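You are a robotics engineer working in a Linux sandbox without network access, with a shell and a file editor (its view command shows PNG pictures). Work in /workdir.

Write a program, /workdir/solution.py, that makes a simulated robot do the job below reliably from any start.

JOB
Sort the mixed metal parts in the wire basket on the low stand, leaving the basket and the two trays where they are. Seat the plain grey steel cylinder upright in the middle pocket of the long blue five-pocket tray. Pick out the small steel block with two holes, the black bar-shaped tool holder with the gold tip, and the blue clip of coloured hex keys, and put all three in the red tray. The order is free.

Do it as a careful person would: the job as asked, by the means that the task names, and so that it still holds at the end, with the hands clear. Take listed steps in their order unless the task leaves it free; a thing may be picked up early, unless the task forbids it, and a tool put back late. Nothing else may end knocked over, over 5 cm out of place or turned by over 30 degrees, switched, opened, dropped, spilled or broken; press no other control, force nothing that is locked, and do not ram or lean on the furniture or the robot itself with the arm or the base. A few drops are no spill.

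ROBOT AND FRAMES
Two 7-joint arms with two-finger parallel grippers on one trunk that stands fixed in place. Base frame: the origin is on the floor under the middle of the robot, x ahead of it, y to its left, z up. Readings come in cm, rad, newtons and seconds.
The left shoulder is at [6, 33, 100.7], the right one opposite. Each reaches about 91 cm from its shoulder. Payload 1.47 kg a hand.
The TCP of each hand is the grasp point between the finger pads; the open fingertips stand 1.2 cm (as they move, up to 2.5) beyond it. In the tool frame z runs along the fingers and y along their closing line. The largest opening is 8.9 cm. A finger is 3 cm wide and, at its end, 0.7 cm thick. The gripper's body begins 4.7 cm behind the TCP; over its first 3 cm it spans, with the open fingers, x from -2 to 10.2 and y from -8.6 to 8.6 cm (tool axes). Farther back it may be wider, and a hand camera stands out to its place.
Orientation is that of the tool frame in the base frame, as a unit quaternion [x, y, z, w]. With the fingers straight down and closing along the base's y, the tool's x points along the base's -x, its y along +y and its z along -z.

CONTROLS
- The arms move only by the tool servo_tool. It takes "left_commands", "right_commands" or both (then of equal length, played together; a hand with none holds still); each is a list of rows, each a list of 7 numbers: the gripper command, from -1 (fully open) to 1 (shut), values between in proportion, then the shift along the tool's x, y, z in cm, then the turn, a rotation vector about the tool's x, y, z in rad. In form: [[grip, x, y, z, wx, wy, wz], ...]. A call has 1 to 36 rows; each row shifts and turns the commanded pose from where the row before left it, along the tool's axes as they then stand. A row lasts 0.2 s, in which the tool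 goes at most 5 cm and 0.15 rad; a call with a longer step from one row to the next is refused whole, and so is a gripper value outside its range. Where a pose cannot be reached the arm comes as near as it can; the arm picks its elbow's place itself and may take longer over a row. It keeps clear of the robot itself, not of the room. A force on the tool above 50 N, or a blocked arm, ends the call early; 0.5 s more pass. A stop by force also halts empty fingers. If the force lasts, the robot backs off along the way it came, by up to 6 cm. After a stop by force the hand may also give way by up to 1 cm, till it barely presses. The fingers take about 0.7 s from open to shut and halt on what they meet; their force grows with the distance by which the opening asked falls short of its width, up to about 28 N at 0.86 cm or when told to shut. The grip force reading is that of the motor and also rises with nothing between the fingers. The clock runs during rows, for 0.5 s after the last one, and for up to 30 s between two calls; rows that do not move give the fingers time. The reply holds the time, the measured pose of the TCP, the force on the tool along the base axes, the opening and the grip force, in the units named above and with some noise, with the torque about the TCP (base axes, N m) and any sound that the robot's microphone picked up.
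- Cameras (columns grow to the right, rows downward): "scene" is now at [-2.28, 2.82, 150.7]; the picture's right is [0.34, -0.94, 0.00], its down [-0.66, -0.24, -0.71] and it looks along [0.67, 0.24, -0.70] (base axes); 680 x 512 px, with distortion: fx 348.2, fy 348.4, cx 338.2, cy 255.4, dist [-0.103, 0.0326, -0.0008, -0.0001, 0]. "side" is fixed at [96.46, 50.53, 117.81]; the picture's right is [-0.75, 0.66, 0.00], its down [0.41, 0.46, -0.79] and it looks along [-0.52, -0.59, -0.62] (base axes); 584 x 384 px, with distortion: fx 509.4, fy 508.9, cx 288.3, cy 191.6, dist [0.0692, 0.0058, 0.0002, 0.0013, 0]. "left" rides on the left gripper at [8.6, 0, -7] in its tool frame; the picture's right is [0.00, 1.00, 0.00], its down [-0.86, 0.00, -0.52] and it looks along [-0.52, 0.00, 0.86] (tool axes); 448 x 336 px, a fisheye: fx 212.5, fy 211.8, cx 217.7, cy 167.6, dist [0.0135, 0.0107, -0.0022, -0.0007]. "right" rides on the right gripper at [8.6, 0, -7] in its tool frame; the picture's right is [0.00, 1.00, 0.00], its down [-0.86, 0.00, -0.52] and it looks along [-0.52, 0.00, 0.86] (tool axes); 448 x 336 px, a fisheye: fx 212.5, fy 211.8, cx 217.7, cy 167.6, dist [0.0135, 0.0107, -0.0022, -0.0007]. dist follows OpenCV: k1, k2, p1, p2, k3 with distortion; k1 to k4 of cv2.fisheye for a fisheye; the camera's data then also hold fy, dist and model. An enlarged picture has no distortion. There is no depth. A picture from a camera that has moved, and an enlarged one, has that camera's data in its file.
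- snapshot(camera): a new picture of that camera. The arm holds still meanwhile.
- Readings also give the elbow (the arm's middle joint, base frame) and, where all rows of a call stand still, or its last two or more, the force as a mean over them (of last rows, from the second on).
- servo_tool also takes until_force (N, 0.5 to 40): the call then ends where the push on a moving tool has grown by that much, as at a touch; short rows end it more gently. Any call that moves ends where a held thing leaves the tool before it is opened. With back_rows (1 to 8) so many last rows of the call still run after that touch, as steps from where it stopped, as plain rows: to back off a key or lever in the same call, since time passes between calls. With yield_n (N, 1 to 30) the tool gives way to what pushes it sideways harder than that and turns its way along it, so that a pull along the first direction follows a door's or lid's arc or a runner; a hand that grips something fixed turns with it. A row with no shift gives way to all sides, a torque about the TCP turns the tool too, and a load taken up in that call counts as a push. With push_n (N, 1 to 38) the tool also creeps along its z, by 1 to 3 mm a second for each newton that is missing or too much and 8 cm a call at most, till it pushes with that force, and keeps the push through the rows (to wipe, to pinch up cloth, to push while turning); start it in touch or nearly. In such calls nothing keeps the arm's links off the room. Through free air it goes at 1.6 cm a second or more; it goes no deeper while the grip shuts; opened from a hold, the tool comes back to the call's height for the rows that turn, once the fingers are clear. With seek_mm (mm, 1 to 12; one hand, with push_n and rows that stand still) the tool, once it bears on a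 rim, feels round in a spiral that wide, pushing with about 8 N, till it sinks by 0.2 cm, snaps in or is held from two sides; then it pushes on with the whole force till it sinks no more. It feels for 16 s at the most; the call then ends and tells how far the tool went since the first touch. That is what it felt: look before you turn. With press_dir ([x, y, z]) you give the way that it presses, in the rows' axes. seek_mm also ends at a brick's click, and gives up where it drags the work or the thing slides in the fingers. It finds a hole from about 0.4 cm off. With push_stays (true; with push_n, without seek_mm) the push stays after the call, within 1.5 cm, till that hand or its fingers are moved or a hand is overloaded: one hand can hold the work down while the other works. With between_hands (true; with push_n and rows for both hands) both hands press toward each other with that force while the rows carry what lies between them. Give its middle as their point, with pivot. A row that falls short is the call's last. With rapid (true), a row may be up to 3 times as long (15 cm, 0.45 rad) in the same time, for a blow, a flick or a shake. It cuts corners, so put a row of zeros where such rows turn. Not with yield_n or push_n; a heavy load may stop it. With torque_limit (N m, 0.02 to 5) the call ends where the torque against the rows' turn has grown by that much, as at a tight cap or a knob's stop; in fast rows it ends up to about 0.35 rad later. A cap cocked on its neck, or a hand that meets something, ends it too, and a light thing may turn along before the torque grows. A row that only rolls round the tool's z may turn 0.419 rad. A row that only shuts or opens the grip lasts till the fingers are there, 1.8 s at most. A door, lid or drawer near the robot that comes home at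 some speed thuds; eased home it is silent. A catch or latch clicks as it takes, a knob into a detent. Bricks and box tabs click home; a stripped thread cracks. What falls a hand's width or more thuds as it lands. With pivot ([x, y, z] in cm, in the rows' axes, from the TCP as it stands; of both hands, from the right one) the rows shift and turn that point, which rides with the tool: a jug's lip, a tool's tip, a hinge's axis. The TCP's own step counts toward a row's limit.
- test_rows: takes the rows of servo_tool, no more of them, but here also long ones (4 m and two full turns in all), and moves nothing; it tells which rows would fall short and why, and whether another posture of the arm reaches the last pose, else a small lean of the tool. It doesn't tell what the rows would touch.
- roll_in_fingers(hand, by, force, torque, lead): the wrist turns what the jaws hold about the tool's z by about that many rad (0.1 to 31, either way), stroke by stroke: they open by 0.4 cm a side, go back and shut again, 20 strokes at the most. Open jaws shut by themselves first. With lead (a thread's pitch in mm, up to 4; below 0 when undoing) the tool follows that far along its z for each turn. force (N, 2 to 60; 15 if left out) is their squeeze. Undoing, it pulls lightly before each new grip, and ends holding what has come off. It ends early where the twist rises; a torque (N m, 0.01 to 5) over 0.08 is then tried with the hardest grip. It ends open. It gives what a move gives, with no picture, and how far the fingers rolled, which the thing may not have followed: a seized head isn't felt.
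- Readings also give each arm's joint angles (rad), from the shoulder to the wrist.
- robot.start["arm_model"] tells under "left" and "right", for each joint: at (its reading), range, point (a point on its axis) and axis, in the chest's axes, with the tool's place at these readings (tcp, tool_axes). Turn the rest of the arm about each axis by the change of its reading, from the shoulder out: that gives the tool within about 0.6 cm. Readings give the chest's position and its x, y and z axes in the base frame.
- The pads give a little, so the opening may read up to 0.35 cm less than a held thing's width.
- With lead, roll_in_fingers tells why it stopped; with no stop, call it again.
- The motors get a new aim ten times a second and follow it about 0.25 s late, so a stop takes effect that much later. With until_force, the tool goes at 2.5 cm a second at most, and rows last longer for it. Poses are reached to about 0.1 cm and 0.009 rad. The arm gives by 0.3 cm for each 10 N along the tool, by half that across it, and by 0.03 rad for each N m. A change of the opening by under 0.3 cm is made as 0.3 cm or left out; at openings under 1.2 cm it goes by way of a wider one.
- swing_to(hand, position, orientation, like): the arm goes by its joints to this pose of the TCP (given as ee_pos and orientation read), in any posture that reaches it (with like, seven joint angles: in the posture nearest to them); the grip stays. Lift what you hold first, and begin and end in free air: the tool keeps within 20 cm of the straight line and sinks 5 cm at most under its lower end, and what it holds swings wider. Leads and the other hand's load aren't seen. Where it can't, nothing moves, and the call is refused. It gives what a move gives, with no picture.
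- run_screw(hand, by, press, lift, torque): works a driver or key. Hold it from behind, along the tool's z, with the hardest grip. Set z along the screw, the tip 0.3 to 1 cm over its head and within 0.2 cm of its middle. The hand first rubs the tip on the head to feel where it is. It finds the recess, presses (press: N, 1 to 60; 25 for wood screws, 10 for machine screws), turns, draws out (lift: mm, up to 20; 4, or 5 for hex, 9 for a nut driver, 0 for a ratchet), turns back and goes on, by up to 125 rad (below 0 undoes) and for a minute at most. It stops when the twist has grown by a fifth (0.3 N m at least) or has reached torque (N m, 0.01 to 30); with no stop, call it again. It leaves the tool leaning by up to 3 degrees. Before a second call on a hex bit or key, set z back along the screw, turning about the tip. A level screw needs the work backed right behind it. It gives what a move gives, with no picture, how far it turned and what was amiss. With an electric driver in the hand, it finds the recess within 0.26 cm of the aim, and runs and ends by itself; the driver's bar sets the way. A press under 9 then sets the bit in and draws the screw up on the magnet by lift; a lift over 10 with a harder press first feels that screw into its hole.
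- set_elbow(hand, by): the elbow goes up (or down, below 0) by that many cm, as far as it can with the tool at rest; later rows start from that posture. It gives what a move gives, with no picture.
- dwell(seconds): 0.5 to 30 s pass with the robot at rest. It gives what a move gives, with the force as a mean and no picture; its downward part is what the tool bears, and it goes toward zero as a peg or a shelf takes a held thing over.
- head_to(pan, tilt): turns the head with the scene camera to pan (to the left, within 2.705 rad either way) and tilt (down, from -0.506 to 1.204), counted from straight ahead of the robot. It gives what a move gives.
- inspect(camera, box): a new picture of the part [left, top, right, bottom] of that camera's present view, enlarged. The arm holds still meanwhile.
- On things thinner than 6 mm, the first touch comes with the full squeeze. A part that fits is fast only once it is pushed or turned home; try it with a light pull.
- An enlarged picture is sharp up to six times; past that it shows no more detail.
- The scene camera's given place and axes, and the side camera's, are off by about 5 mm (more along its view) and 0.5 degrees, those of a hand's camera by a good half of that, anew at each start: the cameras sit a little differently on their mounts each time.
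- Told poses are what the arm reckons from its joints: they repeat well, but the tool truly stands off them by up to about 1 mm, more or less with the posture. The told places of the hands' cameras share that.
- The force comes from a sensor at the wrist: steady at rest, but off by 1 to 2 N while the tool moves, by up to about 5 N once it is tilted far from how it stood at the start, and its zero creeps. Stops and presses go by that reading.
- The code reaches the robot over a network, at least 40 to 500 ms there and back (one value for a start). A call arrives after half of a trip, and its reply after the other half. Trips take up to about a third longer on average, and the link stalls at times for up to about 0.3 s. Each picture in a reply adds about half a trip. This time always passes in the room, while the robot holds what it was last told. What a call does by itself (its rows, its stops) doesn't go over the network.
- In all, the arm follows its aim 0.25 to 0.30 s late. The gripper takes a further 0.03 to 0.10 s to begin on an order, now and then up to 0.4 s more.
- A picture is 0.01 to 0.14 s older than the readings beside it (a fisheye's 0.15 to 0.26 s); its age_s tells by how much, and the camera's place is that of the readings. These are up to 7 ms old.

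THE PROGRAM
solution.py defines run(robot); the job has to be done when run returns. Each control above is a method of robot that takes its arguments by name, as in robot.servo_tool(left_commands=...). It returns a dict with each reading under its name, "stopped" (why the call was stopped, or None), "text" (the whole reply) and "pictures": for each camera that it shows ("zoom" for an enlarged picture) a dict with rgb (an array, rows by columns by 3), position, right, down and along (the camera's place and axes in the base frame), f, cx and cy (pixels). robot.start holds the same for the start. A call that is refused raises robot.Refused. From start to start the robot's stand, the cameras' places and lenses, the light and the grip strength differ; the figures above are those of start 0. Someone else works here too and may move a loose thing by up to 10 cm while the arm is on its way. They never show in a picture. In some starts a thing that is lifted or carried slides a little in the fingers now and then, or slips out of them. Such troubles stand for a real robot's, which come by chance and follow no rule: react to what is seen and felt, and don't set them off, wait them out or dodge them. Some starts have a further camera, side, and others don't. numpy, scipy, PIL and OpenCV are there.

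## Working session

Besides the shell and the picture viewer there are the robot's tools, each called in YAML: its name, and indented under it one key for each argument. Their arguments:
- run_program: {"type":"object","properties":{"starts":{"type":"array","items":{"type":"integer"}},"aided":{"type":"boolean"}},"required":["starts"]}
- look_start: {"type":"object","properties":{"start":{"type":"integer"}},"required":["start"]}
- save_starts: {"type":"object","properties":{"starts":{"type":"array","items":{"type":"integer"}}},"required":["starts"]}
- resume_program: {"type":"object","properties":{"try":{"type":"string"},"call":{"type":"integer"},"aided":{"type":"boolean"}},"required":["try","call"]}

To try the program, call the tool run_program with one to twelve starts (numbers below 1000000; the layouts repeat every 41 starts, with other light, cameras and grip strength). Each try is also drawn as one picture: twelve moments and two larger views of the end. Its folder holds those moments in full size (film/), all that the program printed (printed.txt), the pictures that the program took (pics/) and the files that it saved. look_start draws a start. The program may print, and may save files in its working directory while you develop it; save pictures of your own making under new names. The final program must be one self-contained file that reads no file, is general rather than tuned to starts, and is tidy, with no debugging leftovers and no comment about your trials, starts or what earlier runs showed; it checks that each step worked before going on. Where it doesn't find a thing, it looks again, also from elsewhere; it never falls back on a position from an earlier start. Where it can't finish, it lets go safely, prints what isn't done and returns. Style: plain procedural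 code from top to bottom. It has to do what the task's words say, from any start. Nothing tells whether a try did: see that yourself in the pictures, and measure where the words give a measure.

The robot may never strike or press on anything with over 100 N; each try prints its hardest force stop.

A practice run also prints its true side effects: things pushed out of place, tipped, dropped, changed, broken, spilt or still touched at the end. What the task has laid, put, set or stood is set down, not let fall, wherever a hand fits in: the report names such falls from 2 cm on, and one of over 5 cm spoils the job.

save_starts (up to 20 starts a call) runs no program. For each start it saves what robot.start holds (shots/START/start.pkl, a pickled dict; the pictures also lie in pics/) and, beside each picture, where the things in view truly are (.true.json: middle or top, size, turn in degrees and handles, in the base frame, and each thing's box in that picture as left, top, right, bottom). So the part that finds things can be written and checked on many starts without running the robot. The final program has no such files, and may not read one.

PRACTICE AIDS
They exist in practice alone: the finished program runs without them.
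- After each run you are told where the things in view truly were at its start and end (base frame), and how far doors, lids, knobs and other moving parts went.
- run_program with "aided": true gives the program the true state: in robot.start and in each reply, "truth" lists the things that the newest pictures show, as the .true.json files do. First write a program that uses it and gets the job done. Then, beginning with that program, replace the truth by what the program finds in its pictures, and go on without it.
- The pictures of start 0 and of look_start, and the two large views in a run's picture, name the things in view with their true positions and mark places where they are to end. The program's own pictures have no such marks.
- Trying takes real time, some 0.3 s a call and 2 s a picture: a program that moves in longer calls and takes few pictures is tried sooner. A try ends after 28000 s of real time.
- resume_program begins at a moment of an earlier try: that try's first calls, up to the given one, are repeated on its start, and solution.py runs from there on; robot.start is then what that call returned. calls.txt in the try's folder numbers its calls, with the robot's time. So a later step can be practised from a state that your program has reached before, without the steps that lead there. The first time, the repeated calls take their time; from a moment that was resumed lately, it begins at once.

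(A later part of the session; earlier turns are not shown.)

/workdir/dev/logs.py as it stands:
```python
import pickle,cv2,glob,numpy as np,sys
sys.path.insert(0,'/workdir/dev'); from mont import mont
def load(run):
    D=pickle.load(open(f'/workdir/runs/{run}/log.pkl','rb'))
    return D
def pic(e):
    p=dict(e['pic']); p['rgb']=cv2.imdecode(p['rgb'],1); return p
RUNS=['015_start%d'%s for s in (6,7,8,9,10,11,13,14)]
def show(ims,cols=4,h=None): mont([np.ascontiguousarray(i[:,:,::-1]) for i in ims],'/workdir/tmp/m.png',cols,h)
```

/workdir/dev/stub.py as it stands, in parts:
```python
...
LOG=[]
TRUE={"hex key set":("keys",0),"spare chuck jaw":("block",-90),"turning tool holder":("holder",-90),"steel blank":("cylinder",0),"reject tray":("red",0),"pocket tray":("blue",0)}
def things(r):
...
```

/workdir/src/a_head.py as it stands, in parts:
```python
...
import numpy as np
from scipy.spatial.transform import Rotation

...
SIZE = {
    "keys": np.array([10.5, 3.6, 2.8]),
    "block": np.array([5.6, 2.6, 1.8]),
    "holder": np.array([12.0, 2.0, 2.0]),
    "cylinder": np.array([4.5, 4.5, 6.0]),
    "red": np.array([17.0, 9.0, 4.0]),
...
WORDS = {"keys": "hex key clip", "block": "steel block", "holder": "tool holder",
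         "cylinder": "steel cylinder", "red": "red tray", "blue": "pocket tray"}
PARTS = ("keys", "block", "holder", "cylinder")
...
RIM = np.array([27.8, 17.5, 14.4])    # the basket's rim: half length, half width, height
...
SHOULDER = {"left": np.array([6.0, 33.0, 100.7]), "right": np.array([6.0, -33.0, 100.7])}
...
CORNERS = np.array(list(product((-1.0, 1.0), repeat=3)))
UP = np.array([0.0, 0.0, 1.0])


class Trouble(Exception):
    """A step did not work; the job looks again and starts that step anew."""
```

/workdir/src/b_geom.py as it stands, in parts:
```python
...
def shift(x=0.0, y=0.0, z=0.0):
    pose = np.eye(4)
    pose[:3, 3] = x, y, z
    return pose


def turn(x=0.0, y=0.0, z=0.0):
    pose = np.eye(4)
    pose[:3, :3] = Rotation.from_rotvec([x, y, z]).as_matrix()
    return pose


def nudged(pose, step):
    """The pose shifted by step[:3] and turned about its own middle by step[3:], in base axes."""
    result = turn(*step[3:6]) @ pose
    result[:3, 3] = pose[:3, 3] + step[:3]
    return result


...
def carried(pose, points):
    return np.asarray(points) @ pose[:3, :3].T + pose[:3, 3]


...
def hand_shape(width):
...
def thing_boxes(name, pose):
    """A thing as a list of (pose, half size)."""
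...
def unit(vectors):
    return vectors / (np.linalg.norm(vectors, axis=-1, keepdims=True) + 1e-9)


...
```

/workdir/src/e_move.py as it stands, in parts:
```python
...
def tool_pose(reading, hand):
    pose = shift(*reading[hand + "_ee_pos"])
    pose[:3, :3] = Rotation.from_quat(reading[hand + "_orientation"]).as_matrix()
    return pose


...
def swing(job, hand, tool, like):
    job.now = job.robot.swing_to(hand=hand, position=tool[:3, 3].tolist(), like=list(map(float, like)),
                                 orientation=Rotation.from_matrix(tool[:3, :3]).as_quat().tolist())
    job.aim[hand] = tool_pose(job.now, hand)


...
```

View /workdir/tmp/m.png

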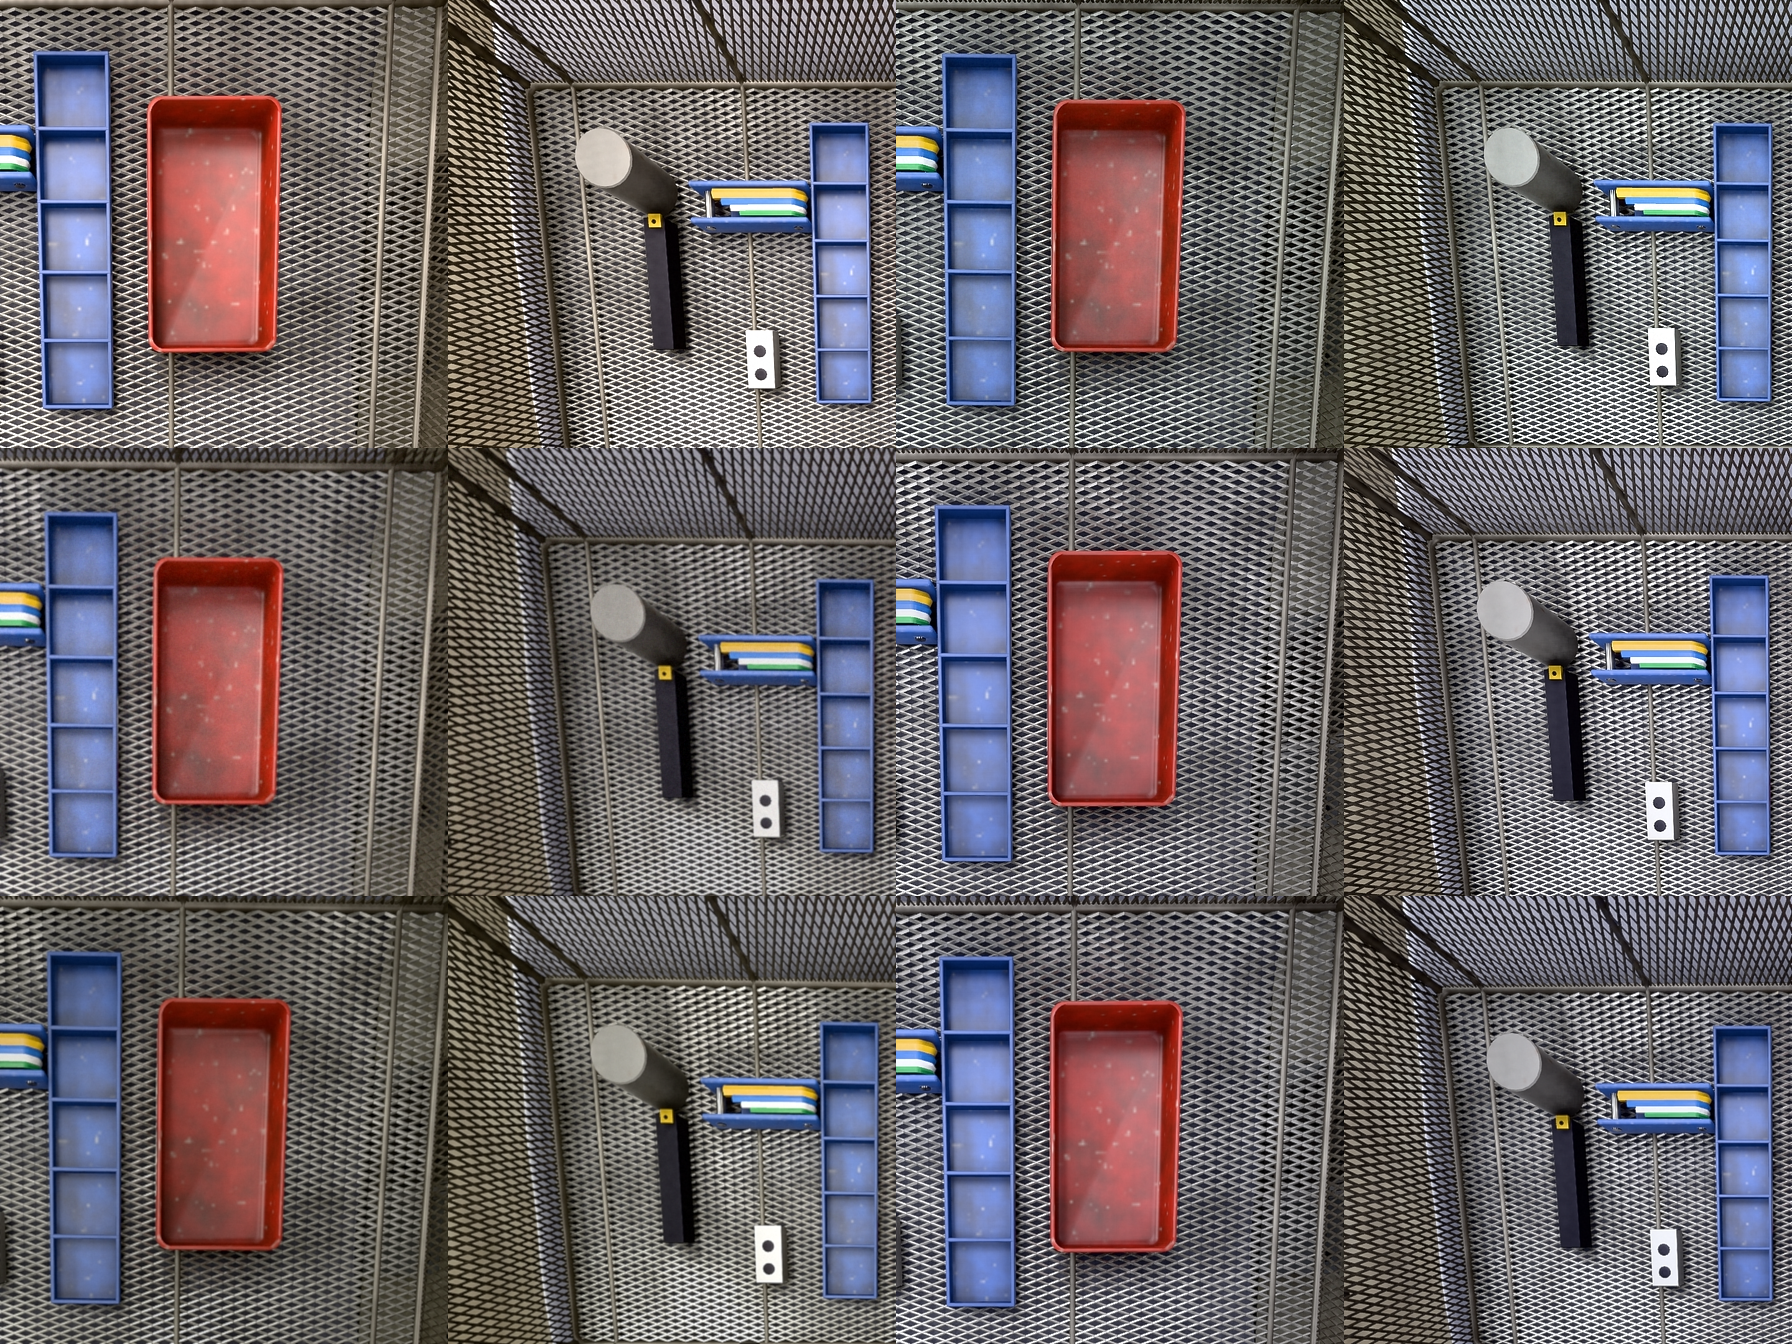

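```bash
cd /workdir; cat > tmp/a.py <<'E'
import sys; sys.path.insert(0,'/workdir/dev')
from logs import *
D=load('015_start10'); ims=[pic(e)['rgb'] for e in D['log'] if e['tag'][:4] in('conf','load')]
print(len(ims),[e['tag'] for e in D['log'] if e['tag'][:4] in('conf','load')])
show(ims[:20],5,380)
E
python3 tmp/a.py
```

```text
20 ['confirm keys', 'load keys', 'load keys', 'confirm keys', 'load keys', 'load keys', 'confirm red', 'confirm block', 'load block', 'load block', 'confirm block', 'load block', 'load block', 'confirm red', 'confirm holder', 'load holder', 'load holder', 'confirm cylinder', 'load cylinder', 'load cylinder']
```

View /workdir/tmp/m.png

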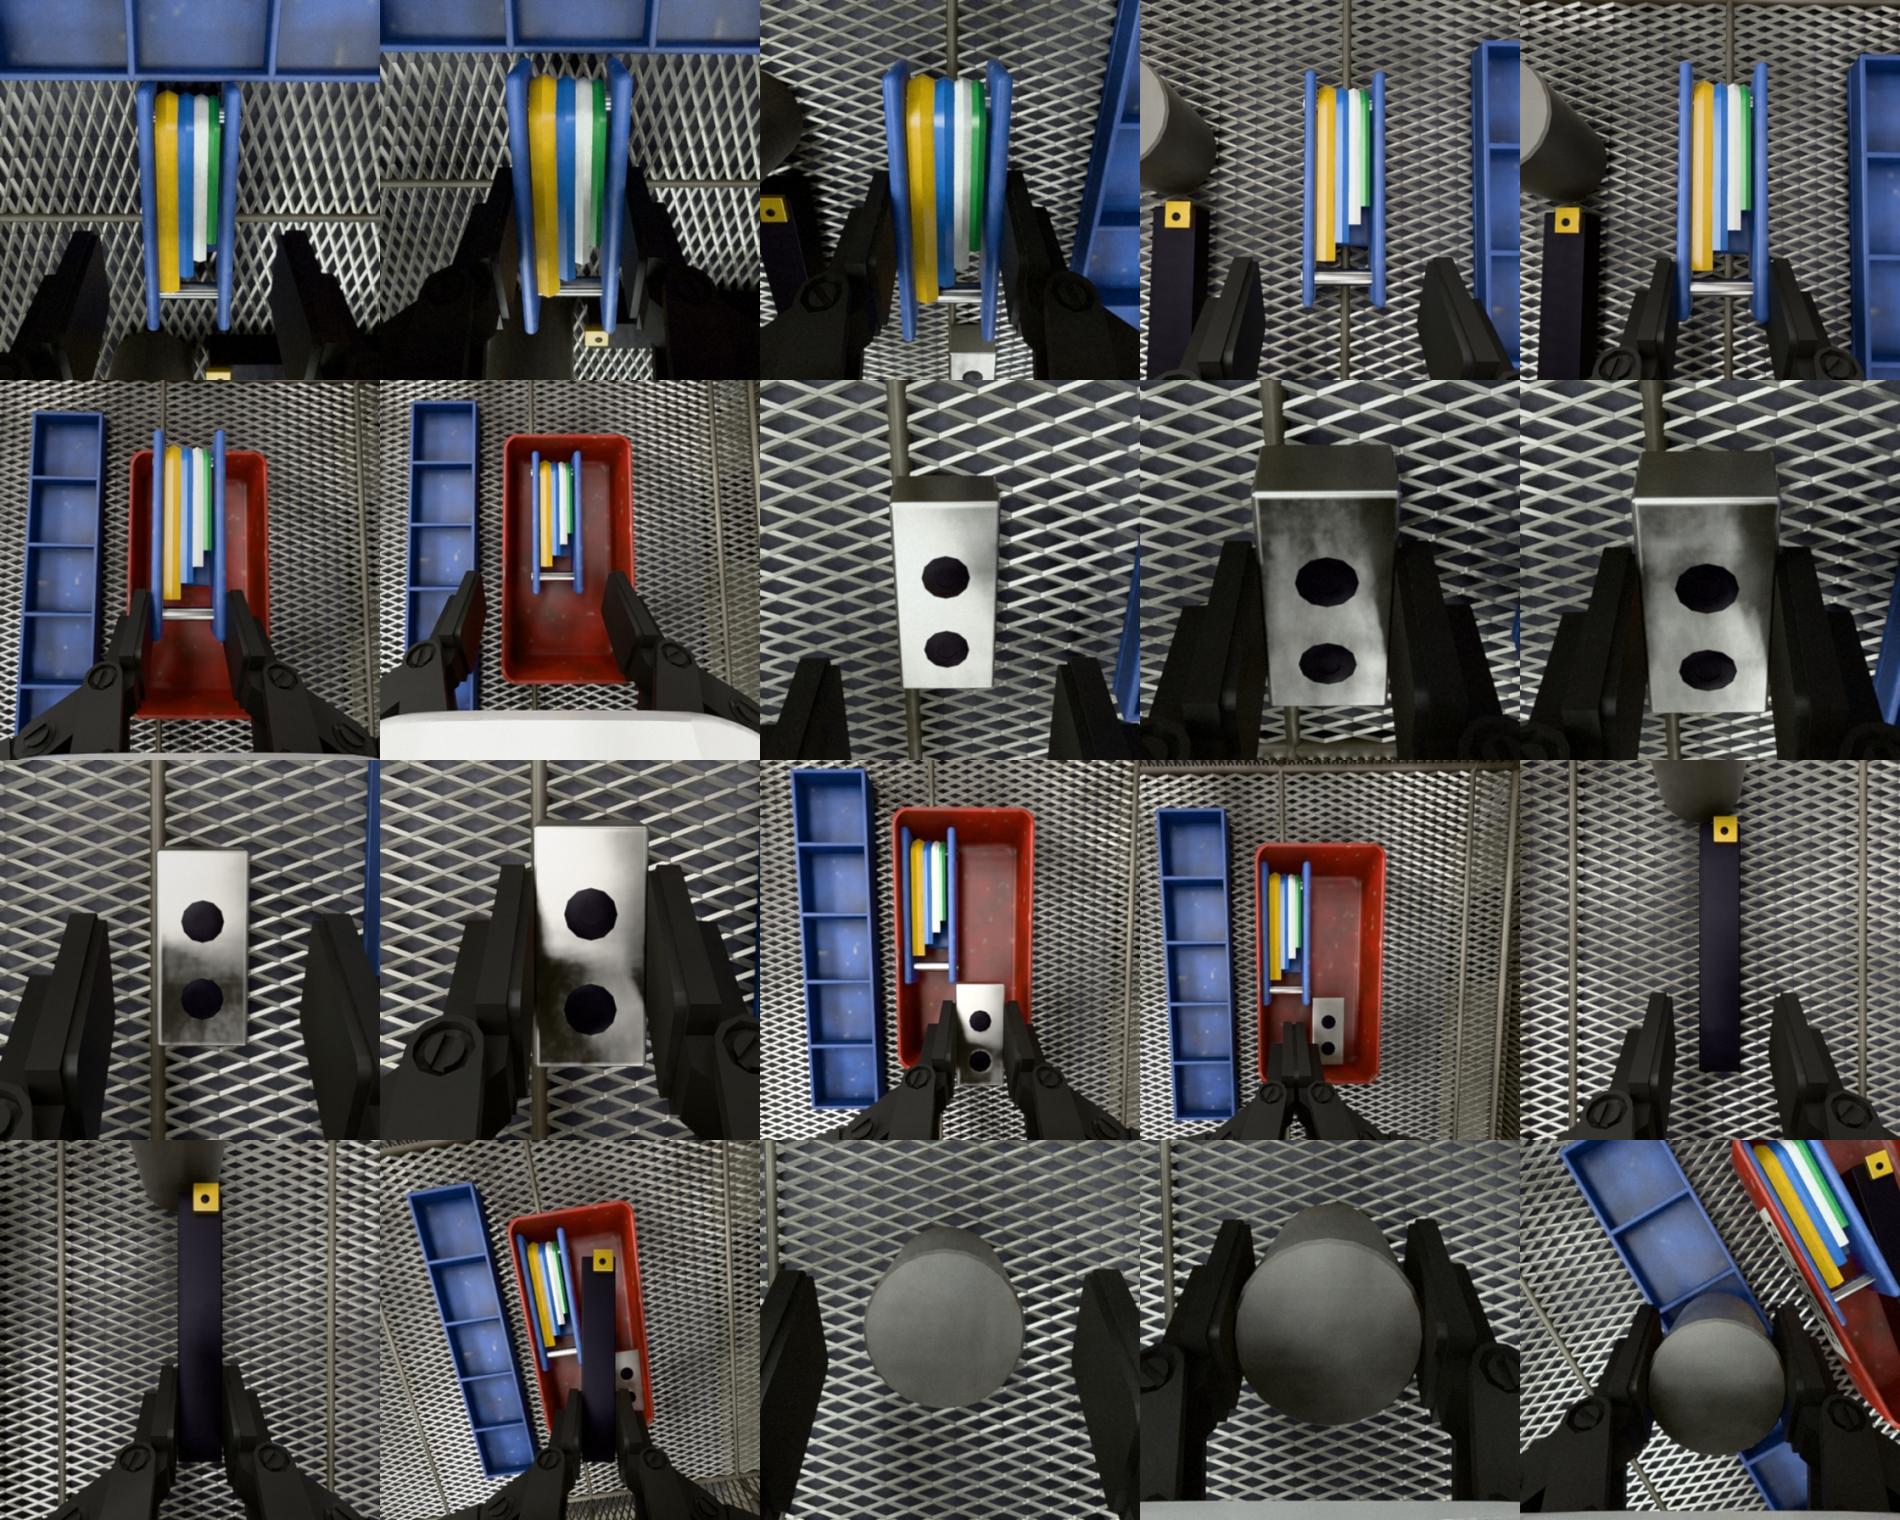

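```bash
cd /workdir; cat > tmp/a.py <<'E'
import sys; sys.path.insert(0,'/workdir/dev')
from logs import *
ims=[]
for run in ('015_start10','015_start9'):
    D=load(run); ims+=[pic(e)['rgb'] for e in D['log'] if e['tag'] in('headzoom','wide')]
show(ims,3,480)
E
python3 tmp/a.py
```

```text
(no output)
```

View /workdir/tmp/m.png

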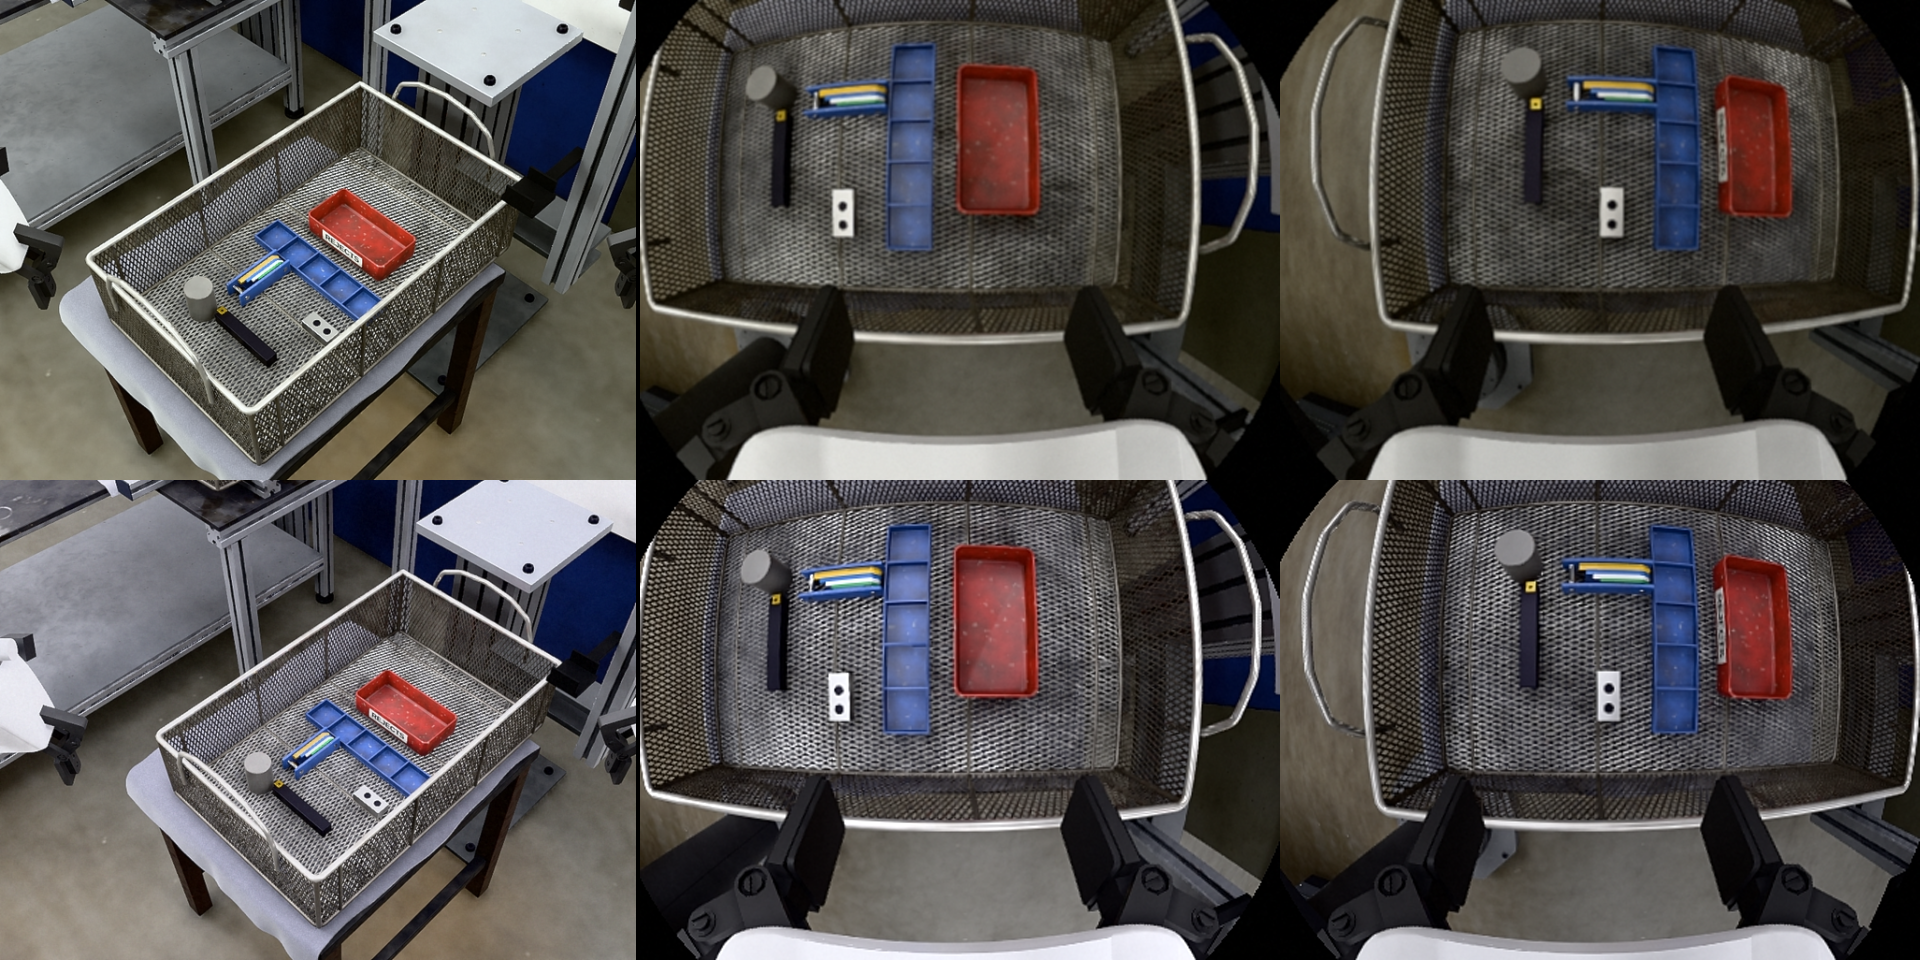

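```bash
cd /workdir; cat > src/c_vision.py <<'E'

# ---------------------------------------------------------------- the things' edges, as the cameras see them


def runs_between(start, end, length):
    """Evenly spaced values from start to end, in runs that cover at most 2 cm of the length each."""
    count = int(np.ceil(length / 2.0 - 1e-6))
    share = (np.arange(count * RUN).reshape(count, RUN, 1) + 0.5) / max(count * RUN, 1)
    return start + share * (np.asarray(end) - start)


def slab(colour, half, radius=0.0, pose=np.eye(4)):
    """The edges of a box with rounded upright corners; one without height is a mark on a face.

    Each edge is a run of points with the normals of the two faces that meet there, its length, and its colour.
    """
    def facing(angle):
        return np.concatenate([np.cos(angle), np.sin(angle), 0 * angle], -1)

    height = half[2] * UP
    middles = np.array([[1, 1, 0], [-1, 1, 0], [-1, -1, 0], [1, -1, 0], [1, 1, 0]]) * (np.array(half) - radius)
    outline, edges = [], []
    for quarter, (middle, following) in enumerate(zip(middles, middles[1:])):
        angles = np.linspace(quarter, quarter + 1, 9 if radius else 2)[:, None] * np.pi / 2
        outline += [(middle + radius * normals, normals)
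                    for normals in facing(runs_between(angles[0], angles[-1], radius * np.pi / 2))]
        outline += [(points + radius * facing(angles[-1]), facing(angles[-1]))
                    for points in runs_between(middle, following, np.linalg.norm(following - middle))]
        for one, other in zip(facing(angles), facing(angles[1:])):
            edges += [(middle + radius * unit(one + other) + points, one, other)
                      for points in runs_between(-height, height, 2 * half[2])]
    for points, normals in outline:
        edges += [(points + s * height, normals, s * UP) for s in (1, -1)] if half[2] else [(points, UP, UP)]
    return [(carried(pose, points), [(normal + 0 * points) @ pose[:3, :3].T for normal in normals],
             np.linalg.norm(np.diff(points, axis=0), axis=1).sum(), COLOURS.index(colour)) for points, *normals in edges]


def edges_of(name):
    if name == "fingers":
        edges = [edge for s in (1, -1) for edge in slab("dark", PAD, pose=shift(0, s * PAD_AT[1], PAD_AT[2]))]
    elif name == "basket":
        edges = [edge for s, k in product((1, -1), (0, 1))
                 for edge in slab("shine", np.maximum(RIM * np.eye(3)[k], 0.35), pose=shift(*(RIM * [k * s, s - k * s, 1])))]
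    elif name == "keys":
        edges = [edge for y in (-1.55, 1.55)
                 for edge in slab("blue", (5.25, 1.4, 0.25), 1.4, shift(y=y) @ turn(x=np.pi / 2))]
        edges += slab("yellow", (4.0, 0.38, 0.3), pose=shift(-0.5, -0.85, 0.7))
    else:
        colour = {"block": "grey", "cylinder": "grey", "holder": "dark"}.get(name, name)
        half = SIZE[name] / 2
        edges = slab(colour, half, {"cylinder": half[0], "red": 1.1}.get(name, 0.0))
        if name == "block":
            edges += [edge for x in (-1.26, 1.26) for edge in slab("dark", (0.62, 0.62, 0), 0.62, shift(x, 0, half[2]))]
        if name == "blue":
            edges += [edge for k in range(-2, 3) for edge in slab("blue", (2.38, 2.4, 0), pose=shift(5.06 * k, 0, half[2]))]
    return [np.array(column) for column in zip(*edges)]


# ---------------------------------------------------------------- pictures


def camera_pose(picture):
    pose = shift(*picture["position"])
    pose[:3, :3] = np.column_stack([picture["right"], picture["down"], picture["along"]])
    return pose


def project(picture, camera, points):
    """The pixels at which a camera in this pose sees the points."""
    local = carried(np.linalg.inv(camera), points)
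    if picture.get("model") == "fisheye":
        angle = np.arctan2(np.linalg.norm(local[..., :2], axis=-1, keepdims=True), local[..., 2:])
        flat = unit(local[..., :2]) * angle * np.polyval([*picture["dist"][::-1], 1], angle ** 2)
    else:
        flat = local[..., :2] / np.maximum(local[..., 2:], 0.1)
    return flat * [picture["f"], picture.get("fy", picture["f"])] + [picture["cx"], picture["cy"]]


def colour_maps(rgb, scale):
    """How much each pixel looks like each of the COLOURS; scale is in pixels per cm. Steel is told from mesh as plain."""
    def above(value, level, spread):
        return np.clip(0.5 + (value - level) / spread, 0, 1)

    def disc(size):
        return cv2.getStructuringElement(cv2.MORPH_ELLIPSE, (2 * max(int(size * scale / 2), 1) + 1,) * 2)

    r, g, b = cv2.split(cv2.GaussianBlur(rgb, (0, 0), 0.7))
    grey = (r + g + b) / 3
    red, blue = above((r - g - abs(g - b)) / (r + 15), 0.22, 0.2), above((b - r) / (b + 40), 0.26, 0.14)
    yellow = above((np.minimum(r, g) - b) / (r + 40), 0.28, 0.16)
    green = above((g - np.maximum(r, b)) / (g + 40), 0.12, 0.1)
    high, low = (cv2.morphologyEx(grey, way, disc(0.8)) for way in (cv2.MORPH_CLOSE, cv2.MORPH_OPEN))
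    plain = 1 - np.max([above((high - low) / (high + 10), 0.25, 0.2), red, blue, yellow, green], 0)
    dark = plain * (1 - above(g - 0.5 * (b - g), 32, 16))
    shine = above(cv2.morphologyEx(grey, cv2.MORPH_TOPHAT, disc(2.2)), 60, 100) * above(grey, 130, 100)
    return cv2.merge([red, blue, yellow, plain, dark, shine])


def view_of(job, camera, picture, distance):
    """A picture with its camera's corrected pose, its colour maps, and the hand that stands in it."""
    rgb = picture["rgb"].astype(np.float32)
    hand = []
    if camera in SHOULDER:
        hand = [(job.aim[camera] @ shift(*middle), half + 0.15)
                for middle, half in zip(*hand_shape(job.now[camera + "_width"]))]
    return SimpleNamespace(picture=picture, pose=camera_pose(picture) @ job.mounts.get(camera, np.eye(4)), hand=hand,
                           rgb=np.sqrt(rgb / 255), maps=colour_maps(rgb, picture["f"] / distance))


def sample(view, image, points):
    """The image's values at points of the room; not a number where they are outside the picture."""
    pixels = project(view.picture, view.pose, points).astype(np.float32)
    values = cv2.remap(image, pixels.reshape(-1, *pixels.shape[-2:]), None, cv2.INTER_LINEAR, borderValue=[np.nan] * 4)
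    return values.reshape(*pixels.shape[:-1], -1)


def covered(view, points, boxes, depth):
    """Which points' lines of sight meet a box before this share of the way to them."""
    found = np.zeros(points.shape[:-1], bool)
    for pose, half in boxes:
        eye = (view.pose[:3, 3] - pose[:3, 3]) @ pose[:3, :3]
        way = (points - view.pose[:3, 3]) @ pose[:3, :3] + 1e-9
        middle, spread = -eye / way, np.abs(half / way)
        enter = (middle - spread).max(-1)
        found |= (enter > 0) & (enter < np.minimum((middle + spread).min(-1), depth))
    return found


# ---------------------------------------------------------------- fitting a thing's edges to pictures


def edge_clues(job, view, name, pose, offsets, fine):
    """For each visible run of edge: how much the picture changes at each offset across it, and how the pose moves it.

    A coarse look wants the thing's colour to end at its outline; a fine one takes any change at any edge.
    """
    points, normals, lengths, colours = job.edges[name]
    points, normals = carried(pose, points), normals @ pose[:3, :3].T
    sight = unit(points - view.pose[:3, 3])
    front = np.sum(normals * sight[:, None], -1) < 0
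    bend = np.sum(normals[:, 0] * normals[:, 1], -1)
    seen = (front[:, 0] != front[:, 1]) | (fine & front.all(1) & ((bend < 0.5) | (bend > 0.999)))
    seen[seen] = ~covered(view, points[seen], view.hand * (name != "fingers"), np.inf)
    for other, place in job.poses.items():
        if other != name:
            seen[seen] = ~covered(view, points[seen], thing_boxes(other, place), 0.99)
            if not fine and other == ALIKE.get(name):
                alike = seen & (colours != COLOURS.index("yellow"))[:, None]
                seen[alike] = ~covered(view, points[alike], thing_boxes(other, place), np.inf)
    seen &= np.isfinite(sample(view, view.rgb, points)[..., 0])
    keep = seen.sum(1) > RUN / 2
    if not keep.any():
        return np.zeros((0, len(offsets))), np.zeros((0, 6)), np.zeros(0)
    points, share = points[keep], (seen[keep] / seen[keep].sum(1, keepdims=True))[..., None]
    outward = unit(np.cross(np.gradient(points, axis=1), sight[keep]))
    outward *= np.where(np.sum(outward * normals[keep].sum(1), -1, keepdims=True) < 0, -1, 1)
    strips = points[:, :, None] + outward[:, :, None] * offsets[:, None]
    if fine:
        values = sample(view, view.rgb, strips)
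        roughness = np.abs(np.diff(values, axis=1, prepend=values[:, 1:2])).mean(-1, keepdims=True)
        profile = np.sum(np.concatenate([values, 3 * roughness], -1) * share[..., None], 1)
        change = np.linalg.norm(gaussian_filter1d(profile, 2.5, 1, order=1, mode="nearest"), axis=-1) * 40
    else:
        profile = np.sum(sample(view, view.maps, strips)[np.arange(keep.sum()), :, :, colours[keep]] * share, 1)
        change = -gaussian_filter1d(profile, 2.5, 1, order=1, mode="nearest") * 6.3
    slopes = np.sum(np.concatenate([outward, np.cross(points - pose[:3, 3], outward)], -1) * share, 1)
    return np.clip(np.nan_to_num(change), 0, None), slopes, (lengths * seen.mean(1))[keep]


def fit(job, views, name, pose, freedom, reaches=(1.2, 0.7, 0.4, 0.3)):
    """Move a pose, by the steps in the rows of freedom, till the thing's edges meet those in the views."""
    for reach in reaches:
        offsets = np.linspace(-reach, reach, 41)
        change, slopes, lengths = map(np.concatenate, zip(*(edge_clues(job, view, name, pose, offsets, reach < 0.5)
                                                            for view in views)))
        peaks = np.minimum(change, 1) * (change == maximum_filter1d(change, 5, 1))
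        peaks[:, [0, -1]] = 0
        slopes, step = slopes @ freedom.T, np.zeros(len(freedom))
        for spread in np.geomspace(reach, reach / 5, 6):
            weights = peaks * np.exp(-0.5 * ((offsets - (slopes @ step)[:, None]) / spread) ** 2)
            weighted = slopes.T * lengths * weights.max(1) ** 2
            step = np.linalg.solve(weighted @ slopes + 0.1 * np.eye(len(step)), weighted @ offsets[weights.argmax(1)])
        pose = nudged(pose, step @ freedom)
    return pose


def match(job, views, name, pose):
    """How well the thing's outline in this pose shows in the views, from 0 to 1."""
    offsets = np.linspace(-1.2, 1.2, 41)
    change, _, lengths = map(np.concatenate, zip(*(edge_clues(job, view, name, pose, offsets, False) for view in views)))
    return change[:, 20] @ lengths / (lengths.sum() + 1.0)
E
python3 - <<'E'
import re
s=open('/workdir/src/a_head.py').read()
s=s.replace("from scipy.spatial","from scipy.ndimage import gaussian_filter1d, maximum_filter1d\nfrom scipy.spatial")
s=s.replace('''UP = np.array([0.0, 0.0, 1.0])
''','''UP = np.array([0.0, 0.0, 1.0])
PAD, PAD_AT = (1.55, 0.35, 2.05), (0, 4.785, -0.85)

# ---------------------------------------------------------------- and about pictures

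COLOURS = ["red", "blue", "yellow", "grey", "dark", "shine"]
ALIKE = {"keys": "blue", "blue": "keys", "block": "cylinder", "cylinder": "block"}
RUN = 14                              # points along each short run of an edge
FREE = np.diag([1.0, 1.0, 1.0, 0.3, 0.3, 0.3])
FLAT, LEVEL = FREE[[0, 1, 5]], FREE[[0, 1, 2, 5]]
''')
open('/workdir/src/a_head.py','w').write(s)
E
cat > dev/vis.py <<'E'
"""offline harness for vision"""
import sys,time; sys.path.insert(0,'/workdir/dev')
from logs import *
for f in ('a_head','b_geom','c_vision','d_plan','e_move'): exec(compile(open(f'/workdir/src/{f}.py').read(),f'/workdir/src/{f}.py','exec'))
np.set_printoptions(precision=2,suppress=True,linewidth=200)
TRUE={"hex key set":("keys",0),"spare chuck jaw":("block",-90),"turning tool holder":("holder",-90),"steel blank":("cylinder",0),"reject tray":("red",0),"pocket tray":("blue",0)}
def truth(e):
    out={}; tilt={}
    T=e['truth']; T=T['things'] if isinstance(T,dict) else T
    for t in T:
        if t['name'] in TRUE:
            n,a=TRUE[t['name']]; P=shift(*t['centre'])@turn(z=np.radians(t['yaw']+a))
            if n=='holder': P=P@shift(-.1,0,-.15)
            out[n]=P; tilt[n]=t['tilt']
    return out,tilt
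EDGES={n:edges_of(n) for n in [*SIZE,'fingers','basket']}
STANDS=((66.96,3.07),(74.03,-4.0),(74.03,3.07),(70.495,-0.465))
def true_basket(D):
    e=[e for e in D['log'] if e['tag']=='survey'][0]; k=truth(e)[0]['blue'][:2,3]
    c=min(STANDS,key=lambda c:np.hypot(*(k-c))); return shift(*c,53.8)@turn(z=-np.pi/4)
def new_job(D):
    return SimpleNamespace(edges=EDGES,poses={},mounts={},aim={},now=None,basket=true_basket(D),load=None)
def view(job,e):
    job.now=e['now']; job.aim={h:tool_pose(e['now'],h) for h in SHOULDER}
    p=pic(e); return view_of(job,e['hand'],p,p['position'][2]-53.8 if e['hand']!='scene' else 115)
def draw(job,v,poses,zoom=2,crop=None):
    im=cv2.resize(np.clip(v.rgb*255,0,255).astype(np.uint8),None,fx=zoom,fy=zoom,interpolation=cv2.INTER_CUBIC); allp=[]
    for n,P in poses.items():
        pts,nor,_,_=job.edges[n.rstrip('_')]; pts,nor=carried(P,pts),nor@P[:3,:3].T
        fr=np.sum(nor*unit(pts-v.pose[:3,3])[:,None],-1)<0; b=np.sum(nor[:,0]*nor[:,1],-1)
        seen=(fr[:,0]!=fr[:,1])|(fr.all(1)&((b<.5)|(b>.999)))
        px=(project(v.picture,v.pose,pts[seen])+.5)*zoom-.5; allp.append(px)
        for x,y in px[::2]:
            if abs(x)<9999 and abs(y)<9999: cv2.circle(im,(int(round(x)),int(round(y))),1 if zoom>2 else 0,(255,0,255) if n[-1]=='_' else (0,255,0),-1)
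    if crop:
        px=np.concatenate(allp); a=np.maximum(px.min(0)-crop*zoom,0).astype(int); b=(px.max(0)+crop*zoom).astype(int); im=im[a[1]:b[1],a[0]:b[0]]
    return im
E
cat > tmp/a.py <<'E'
exec(open('/workdir/dev/vis.py').read())
ims=[]
for run,idx in (('015_start6',(5,74)),('015_start9',(7,))):
    D=load(run); job=new_job(D)
    for i in idx:
        v=view(job,D['log'][i]); ims+=[v.picture['rgb']]
        ims+=[(v.maps[...,[0,2,1]]*255).astype(np.uint8),(v.maps[...,[4,3,3]]*255).astype(np.uint8)]
show(ims,3,448)
E
python3 tmp/a.py
```

```text
(no output)
```

View /workdir/tmp/m.png

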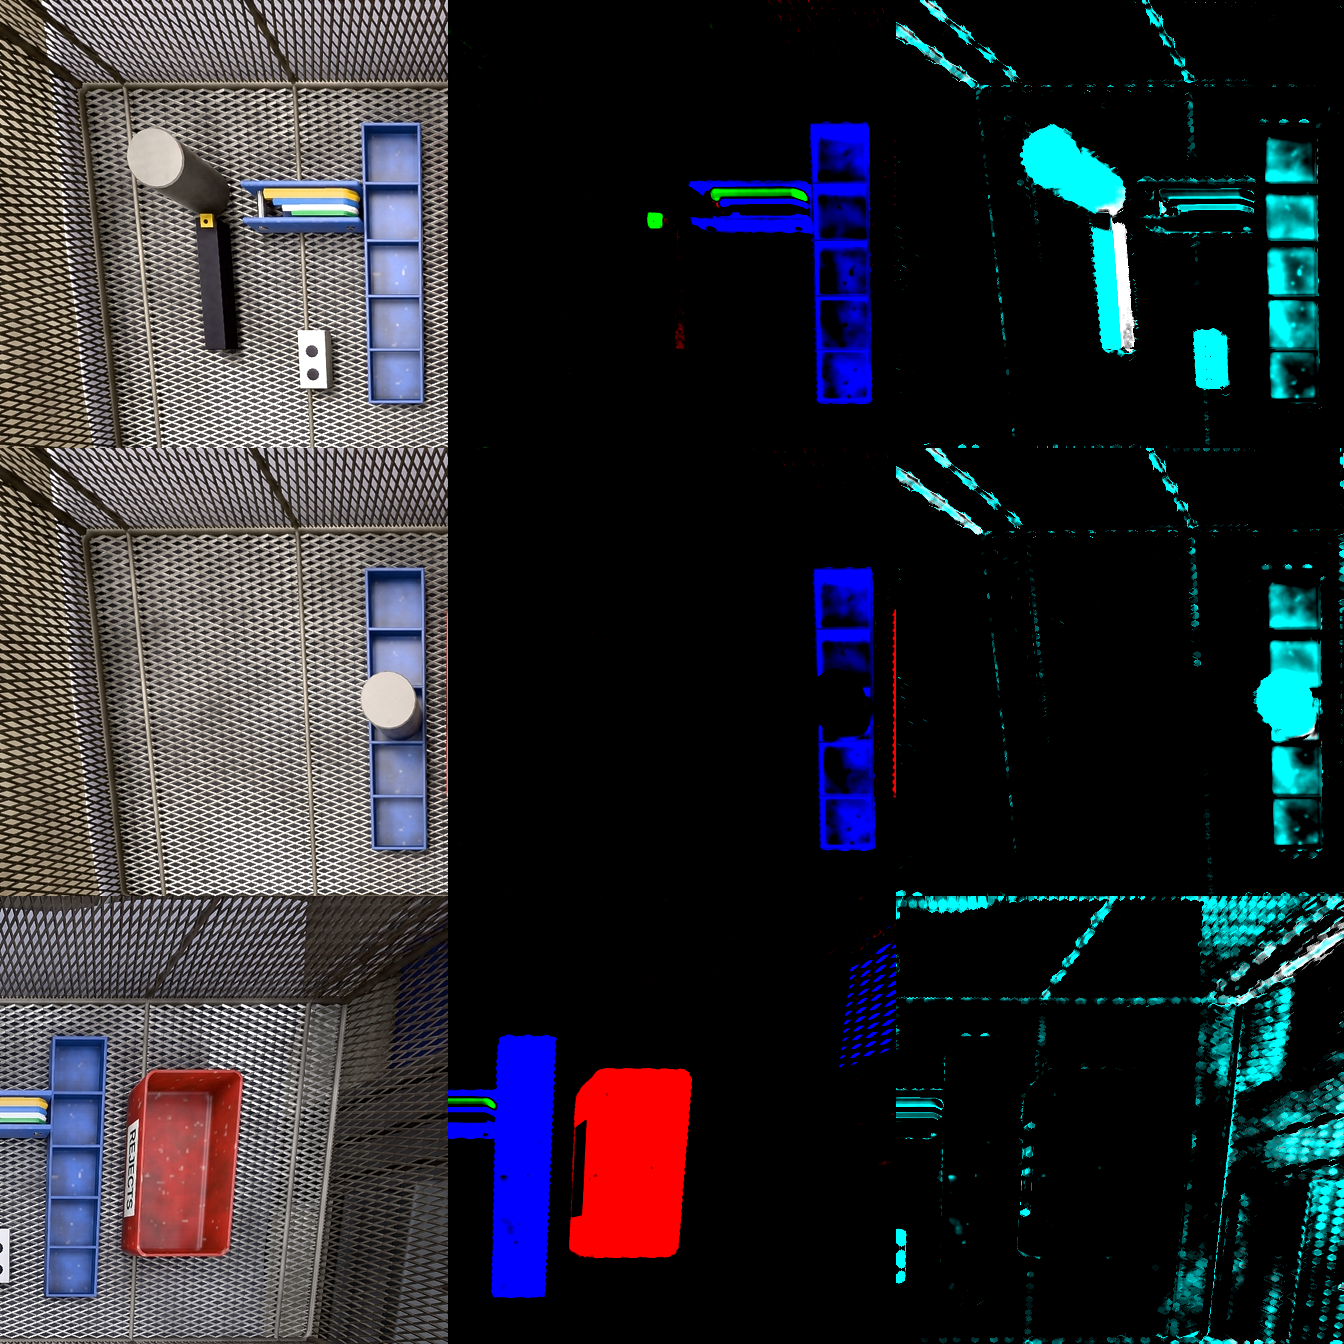

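```bash
cd /workdir; cat > tmp/a.py <<'E'
exec(open('/workdir/dev/vis.py').read())
ALL=RUNS+['012_start%d'%s for s in (2,3,4,5)]
for run in ALL:
    D=load(run); job=new_job(D); S=[e for e in D['log'] if e['tag']=='survey']
    for e in (S[1],S[3]):
        v=view(job,e); T,_=truth(e); rgb=cv2.GaussianBlur(v.picture['rgb'].astype(np.float32),(0,0),.7)
        f=rgb.reshape(-1,3); lo=(f.max(1)-f.min(1))<.3*f.max(1); g=f.mean(1); sel=lo&(g>np.percentile(g[lo],50))&(f.max(1)<250)
        ref=f[sel].mean(0)
        out=[]
        for n,p in (('blue',(0,0,-.4)),('blue',(5,0,-.4)),('holder',(0,0,1)),('holder',(0,-1,0)),('cylinder',(0,0,3)),('keys',(0,1.55,1.4)),('red',(0,0,-1.7))):
            if n in T: out.append((sample(v,rgb,carried(T[n],np.array([[p]])))[0,0]/ref*128).round())
        print(run,ref.round(),np.median(g).round(),*out)
E
python3 tmp/a.py | sed 's/\. / /g; s/\.\]/]/g; s/  */ /g'
```

```text
015_start6 [169 164 162] 113.0 [126 146 202] [122 135 178] [48 46 53] [4 1 2] [163 162 156] [33 53 97] [nan nan nan]
015_start6 [161 155 149] 109.0 [ 83 110 181] [ 81 96 146] [67 63 76] [20 17 20] [164 163 162] [28 48 93] [nan nan nan]
015_start7 [154 157 155] 106.0 [117 141 207] [126 141 181] [40 39 48] [4 2 4] [157 161 160] [ 59 89 151] [nan nan nan]
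015_start7 [154 157 156] 109.0 [ 80 108 178] [100 112 156] [56 55 70] [18 17 20] [155 156 156] [ 68 95 157] [nan nan nan]
015_start8 [136 132 130] 96.0 [117 138 203] [127 140 181] [43 41 50] [1 1 3] [154 152 151] [ 97 128 183] [nan nan nan]
015_start8 [138 134 131] 98.0 [ 79 110 187] [ 89 107 157] [57 54 67] [10 8 13] [156 154 154] [ 49 77 120] [nan nan nan]
015_start9 [153 151 154] 108.0 [118 139 200] [130 144 184] [38 37 49] [4 3 7] [159 161 160] [ 94 123 191] [nan nan nan]
015_start9 [161 159 162] 110.0 [ 75 99 164] [ 72 88 136] [53 51 65] [22 21 24] [147 147 147] [ 91 117 178] [nan nan nan]
015_start10 [142 139 133] 99.0 [112 132 190] [114 124 163] [34 33 41] [2 1 2] [151 151 149] [ 48 76 137] [nan nan nan]
015_start10 [131 129 122] 90.0 [ 72 96 161] [ 72 86 132] [48 46 59] [33 31 40] [145 146 146] [ 51 78 139] [nan nan nan]
015_start11 [142 141 145] 99.0 [118 141 203] [135 148 188] [37 36 50] [1 1 5] [156 157 155] [106 137 205] [nan nan nan]
015_start11 [156 156 159] 110.0 [ 77 105 173] [112 123 161] [56 54 70] [16 15 22] [153 153 154] [ 93 120 182] [nan nan nan]
015_start13 [151 152 154] 119.0 [122 144 204] [136 149 187] [39 38 50] [3 0 6] [165 165 163] [107 135 201] [nan nan nan]
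015_start13 [167 168 169] 128.0 [ 79 106 173] [ 99 112 153] [57 57 70] [31 31 33] [156 157 156] [ 96 121 183] [nan nan nan]
015_start14 [153 150 152] 113.0 [122 139 193] [113 125 165] [39 39 50] [ 4 3 11] [157 157 154] [112 139 200] [nan nan nan]
015_start14 [161 159 159] 113.0 [ 75 100 163] [ 72 86 129] [55 54 68] [49 48 61] [153 152 152] [102 127 190] [nan nan nan]
012_start2 [141 137 131] 90.0 [109 133 199] [117 131 173] [45 42 53] [3 2 3] [154 154 151] [ 82 110 154] [nan nan nan]
012_start2 [148 144 137] 101.0 [ 85 116 193] [ 83 102 156] [63 61 73] [61 60 60] [165 165 165] [ 51 74 112] [nan nan nan]
012_start3 [152 139 134] 92.0 [115 130 180] [117 123 153] [42 34 41] [5 1 1] [158 154 144] [ 82 107 161] [nan nan nan]
012_start3 [163 147 134] 107.0 [ 85 110 179] [ 98 110 153] [69 64 77] [50 44 50] [166 165 164] [ 95 121 187] [nan nan nan]
012_start4 [127 126 124] 89.0 [108 134 201] [110 126 174] [42 40 52] [ 8 8 11] [161 161 160] [ 45 73 130] [nan nan nan]
012_start4 [117 116 114] 83.0 [ 80 112 188] [ 79 99 154] [59 58 71] [38 39 43] [163 164 163] [ 33 59 111] [nan nan nan]
012_start5 [149 145 146] 103.0 [108 133 200] [125 140 183] [37 35 49] [7 4 9] [163 164 163] [115 144 215] [nan nan nan]
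012_start5 [148 145 146] 103.0 [ 82 109 178] [ 90 105 154] [51 49 63] [64 64 64] [155 155 156] [103 130 197] [nan nan nan]
```

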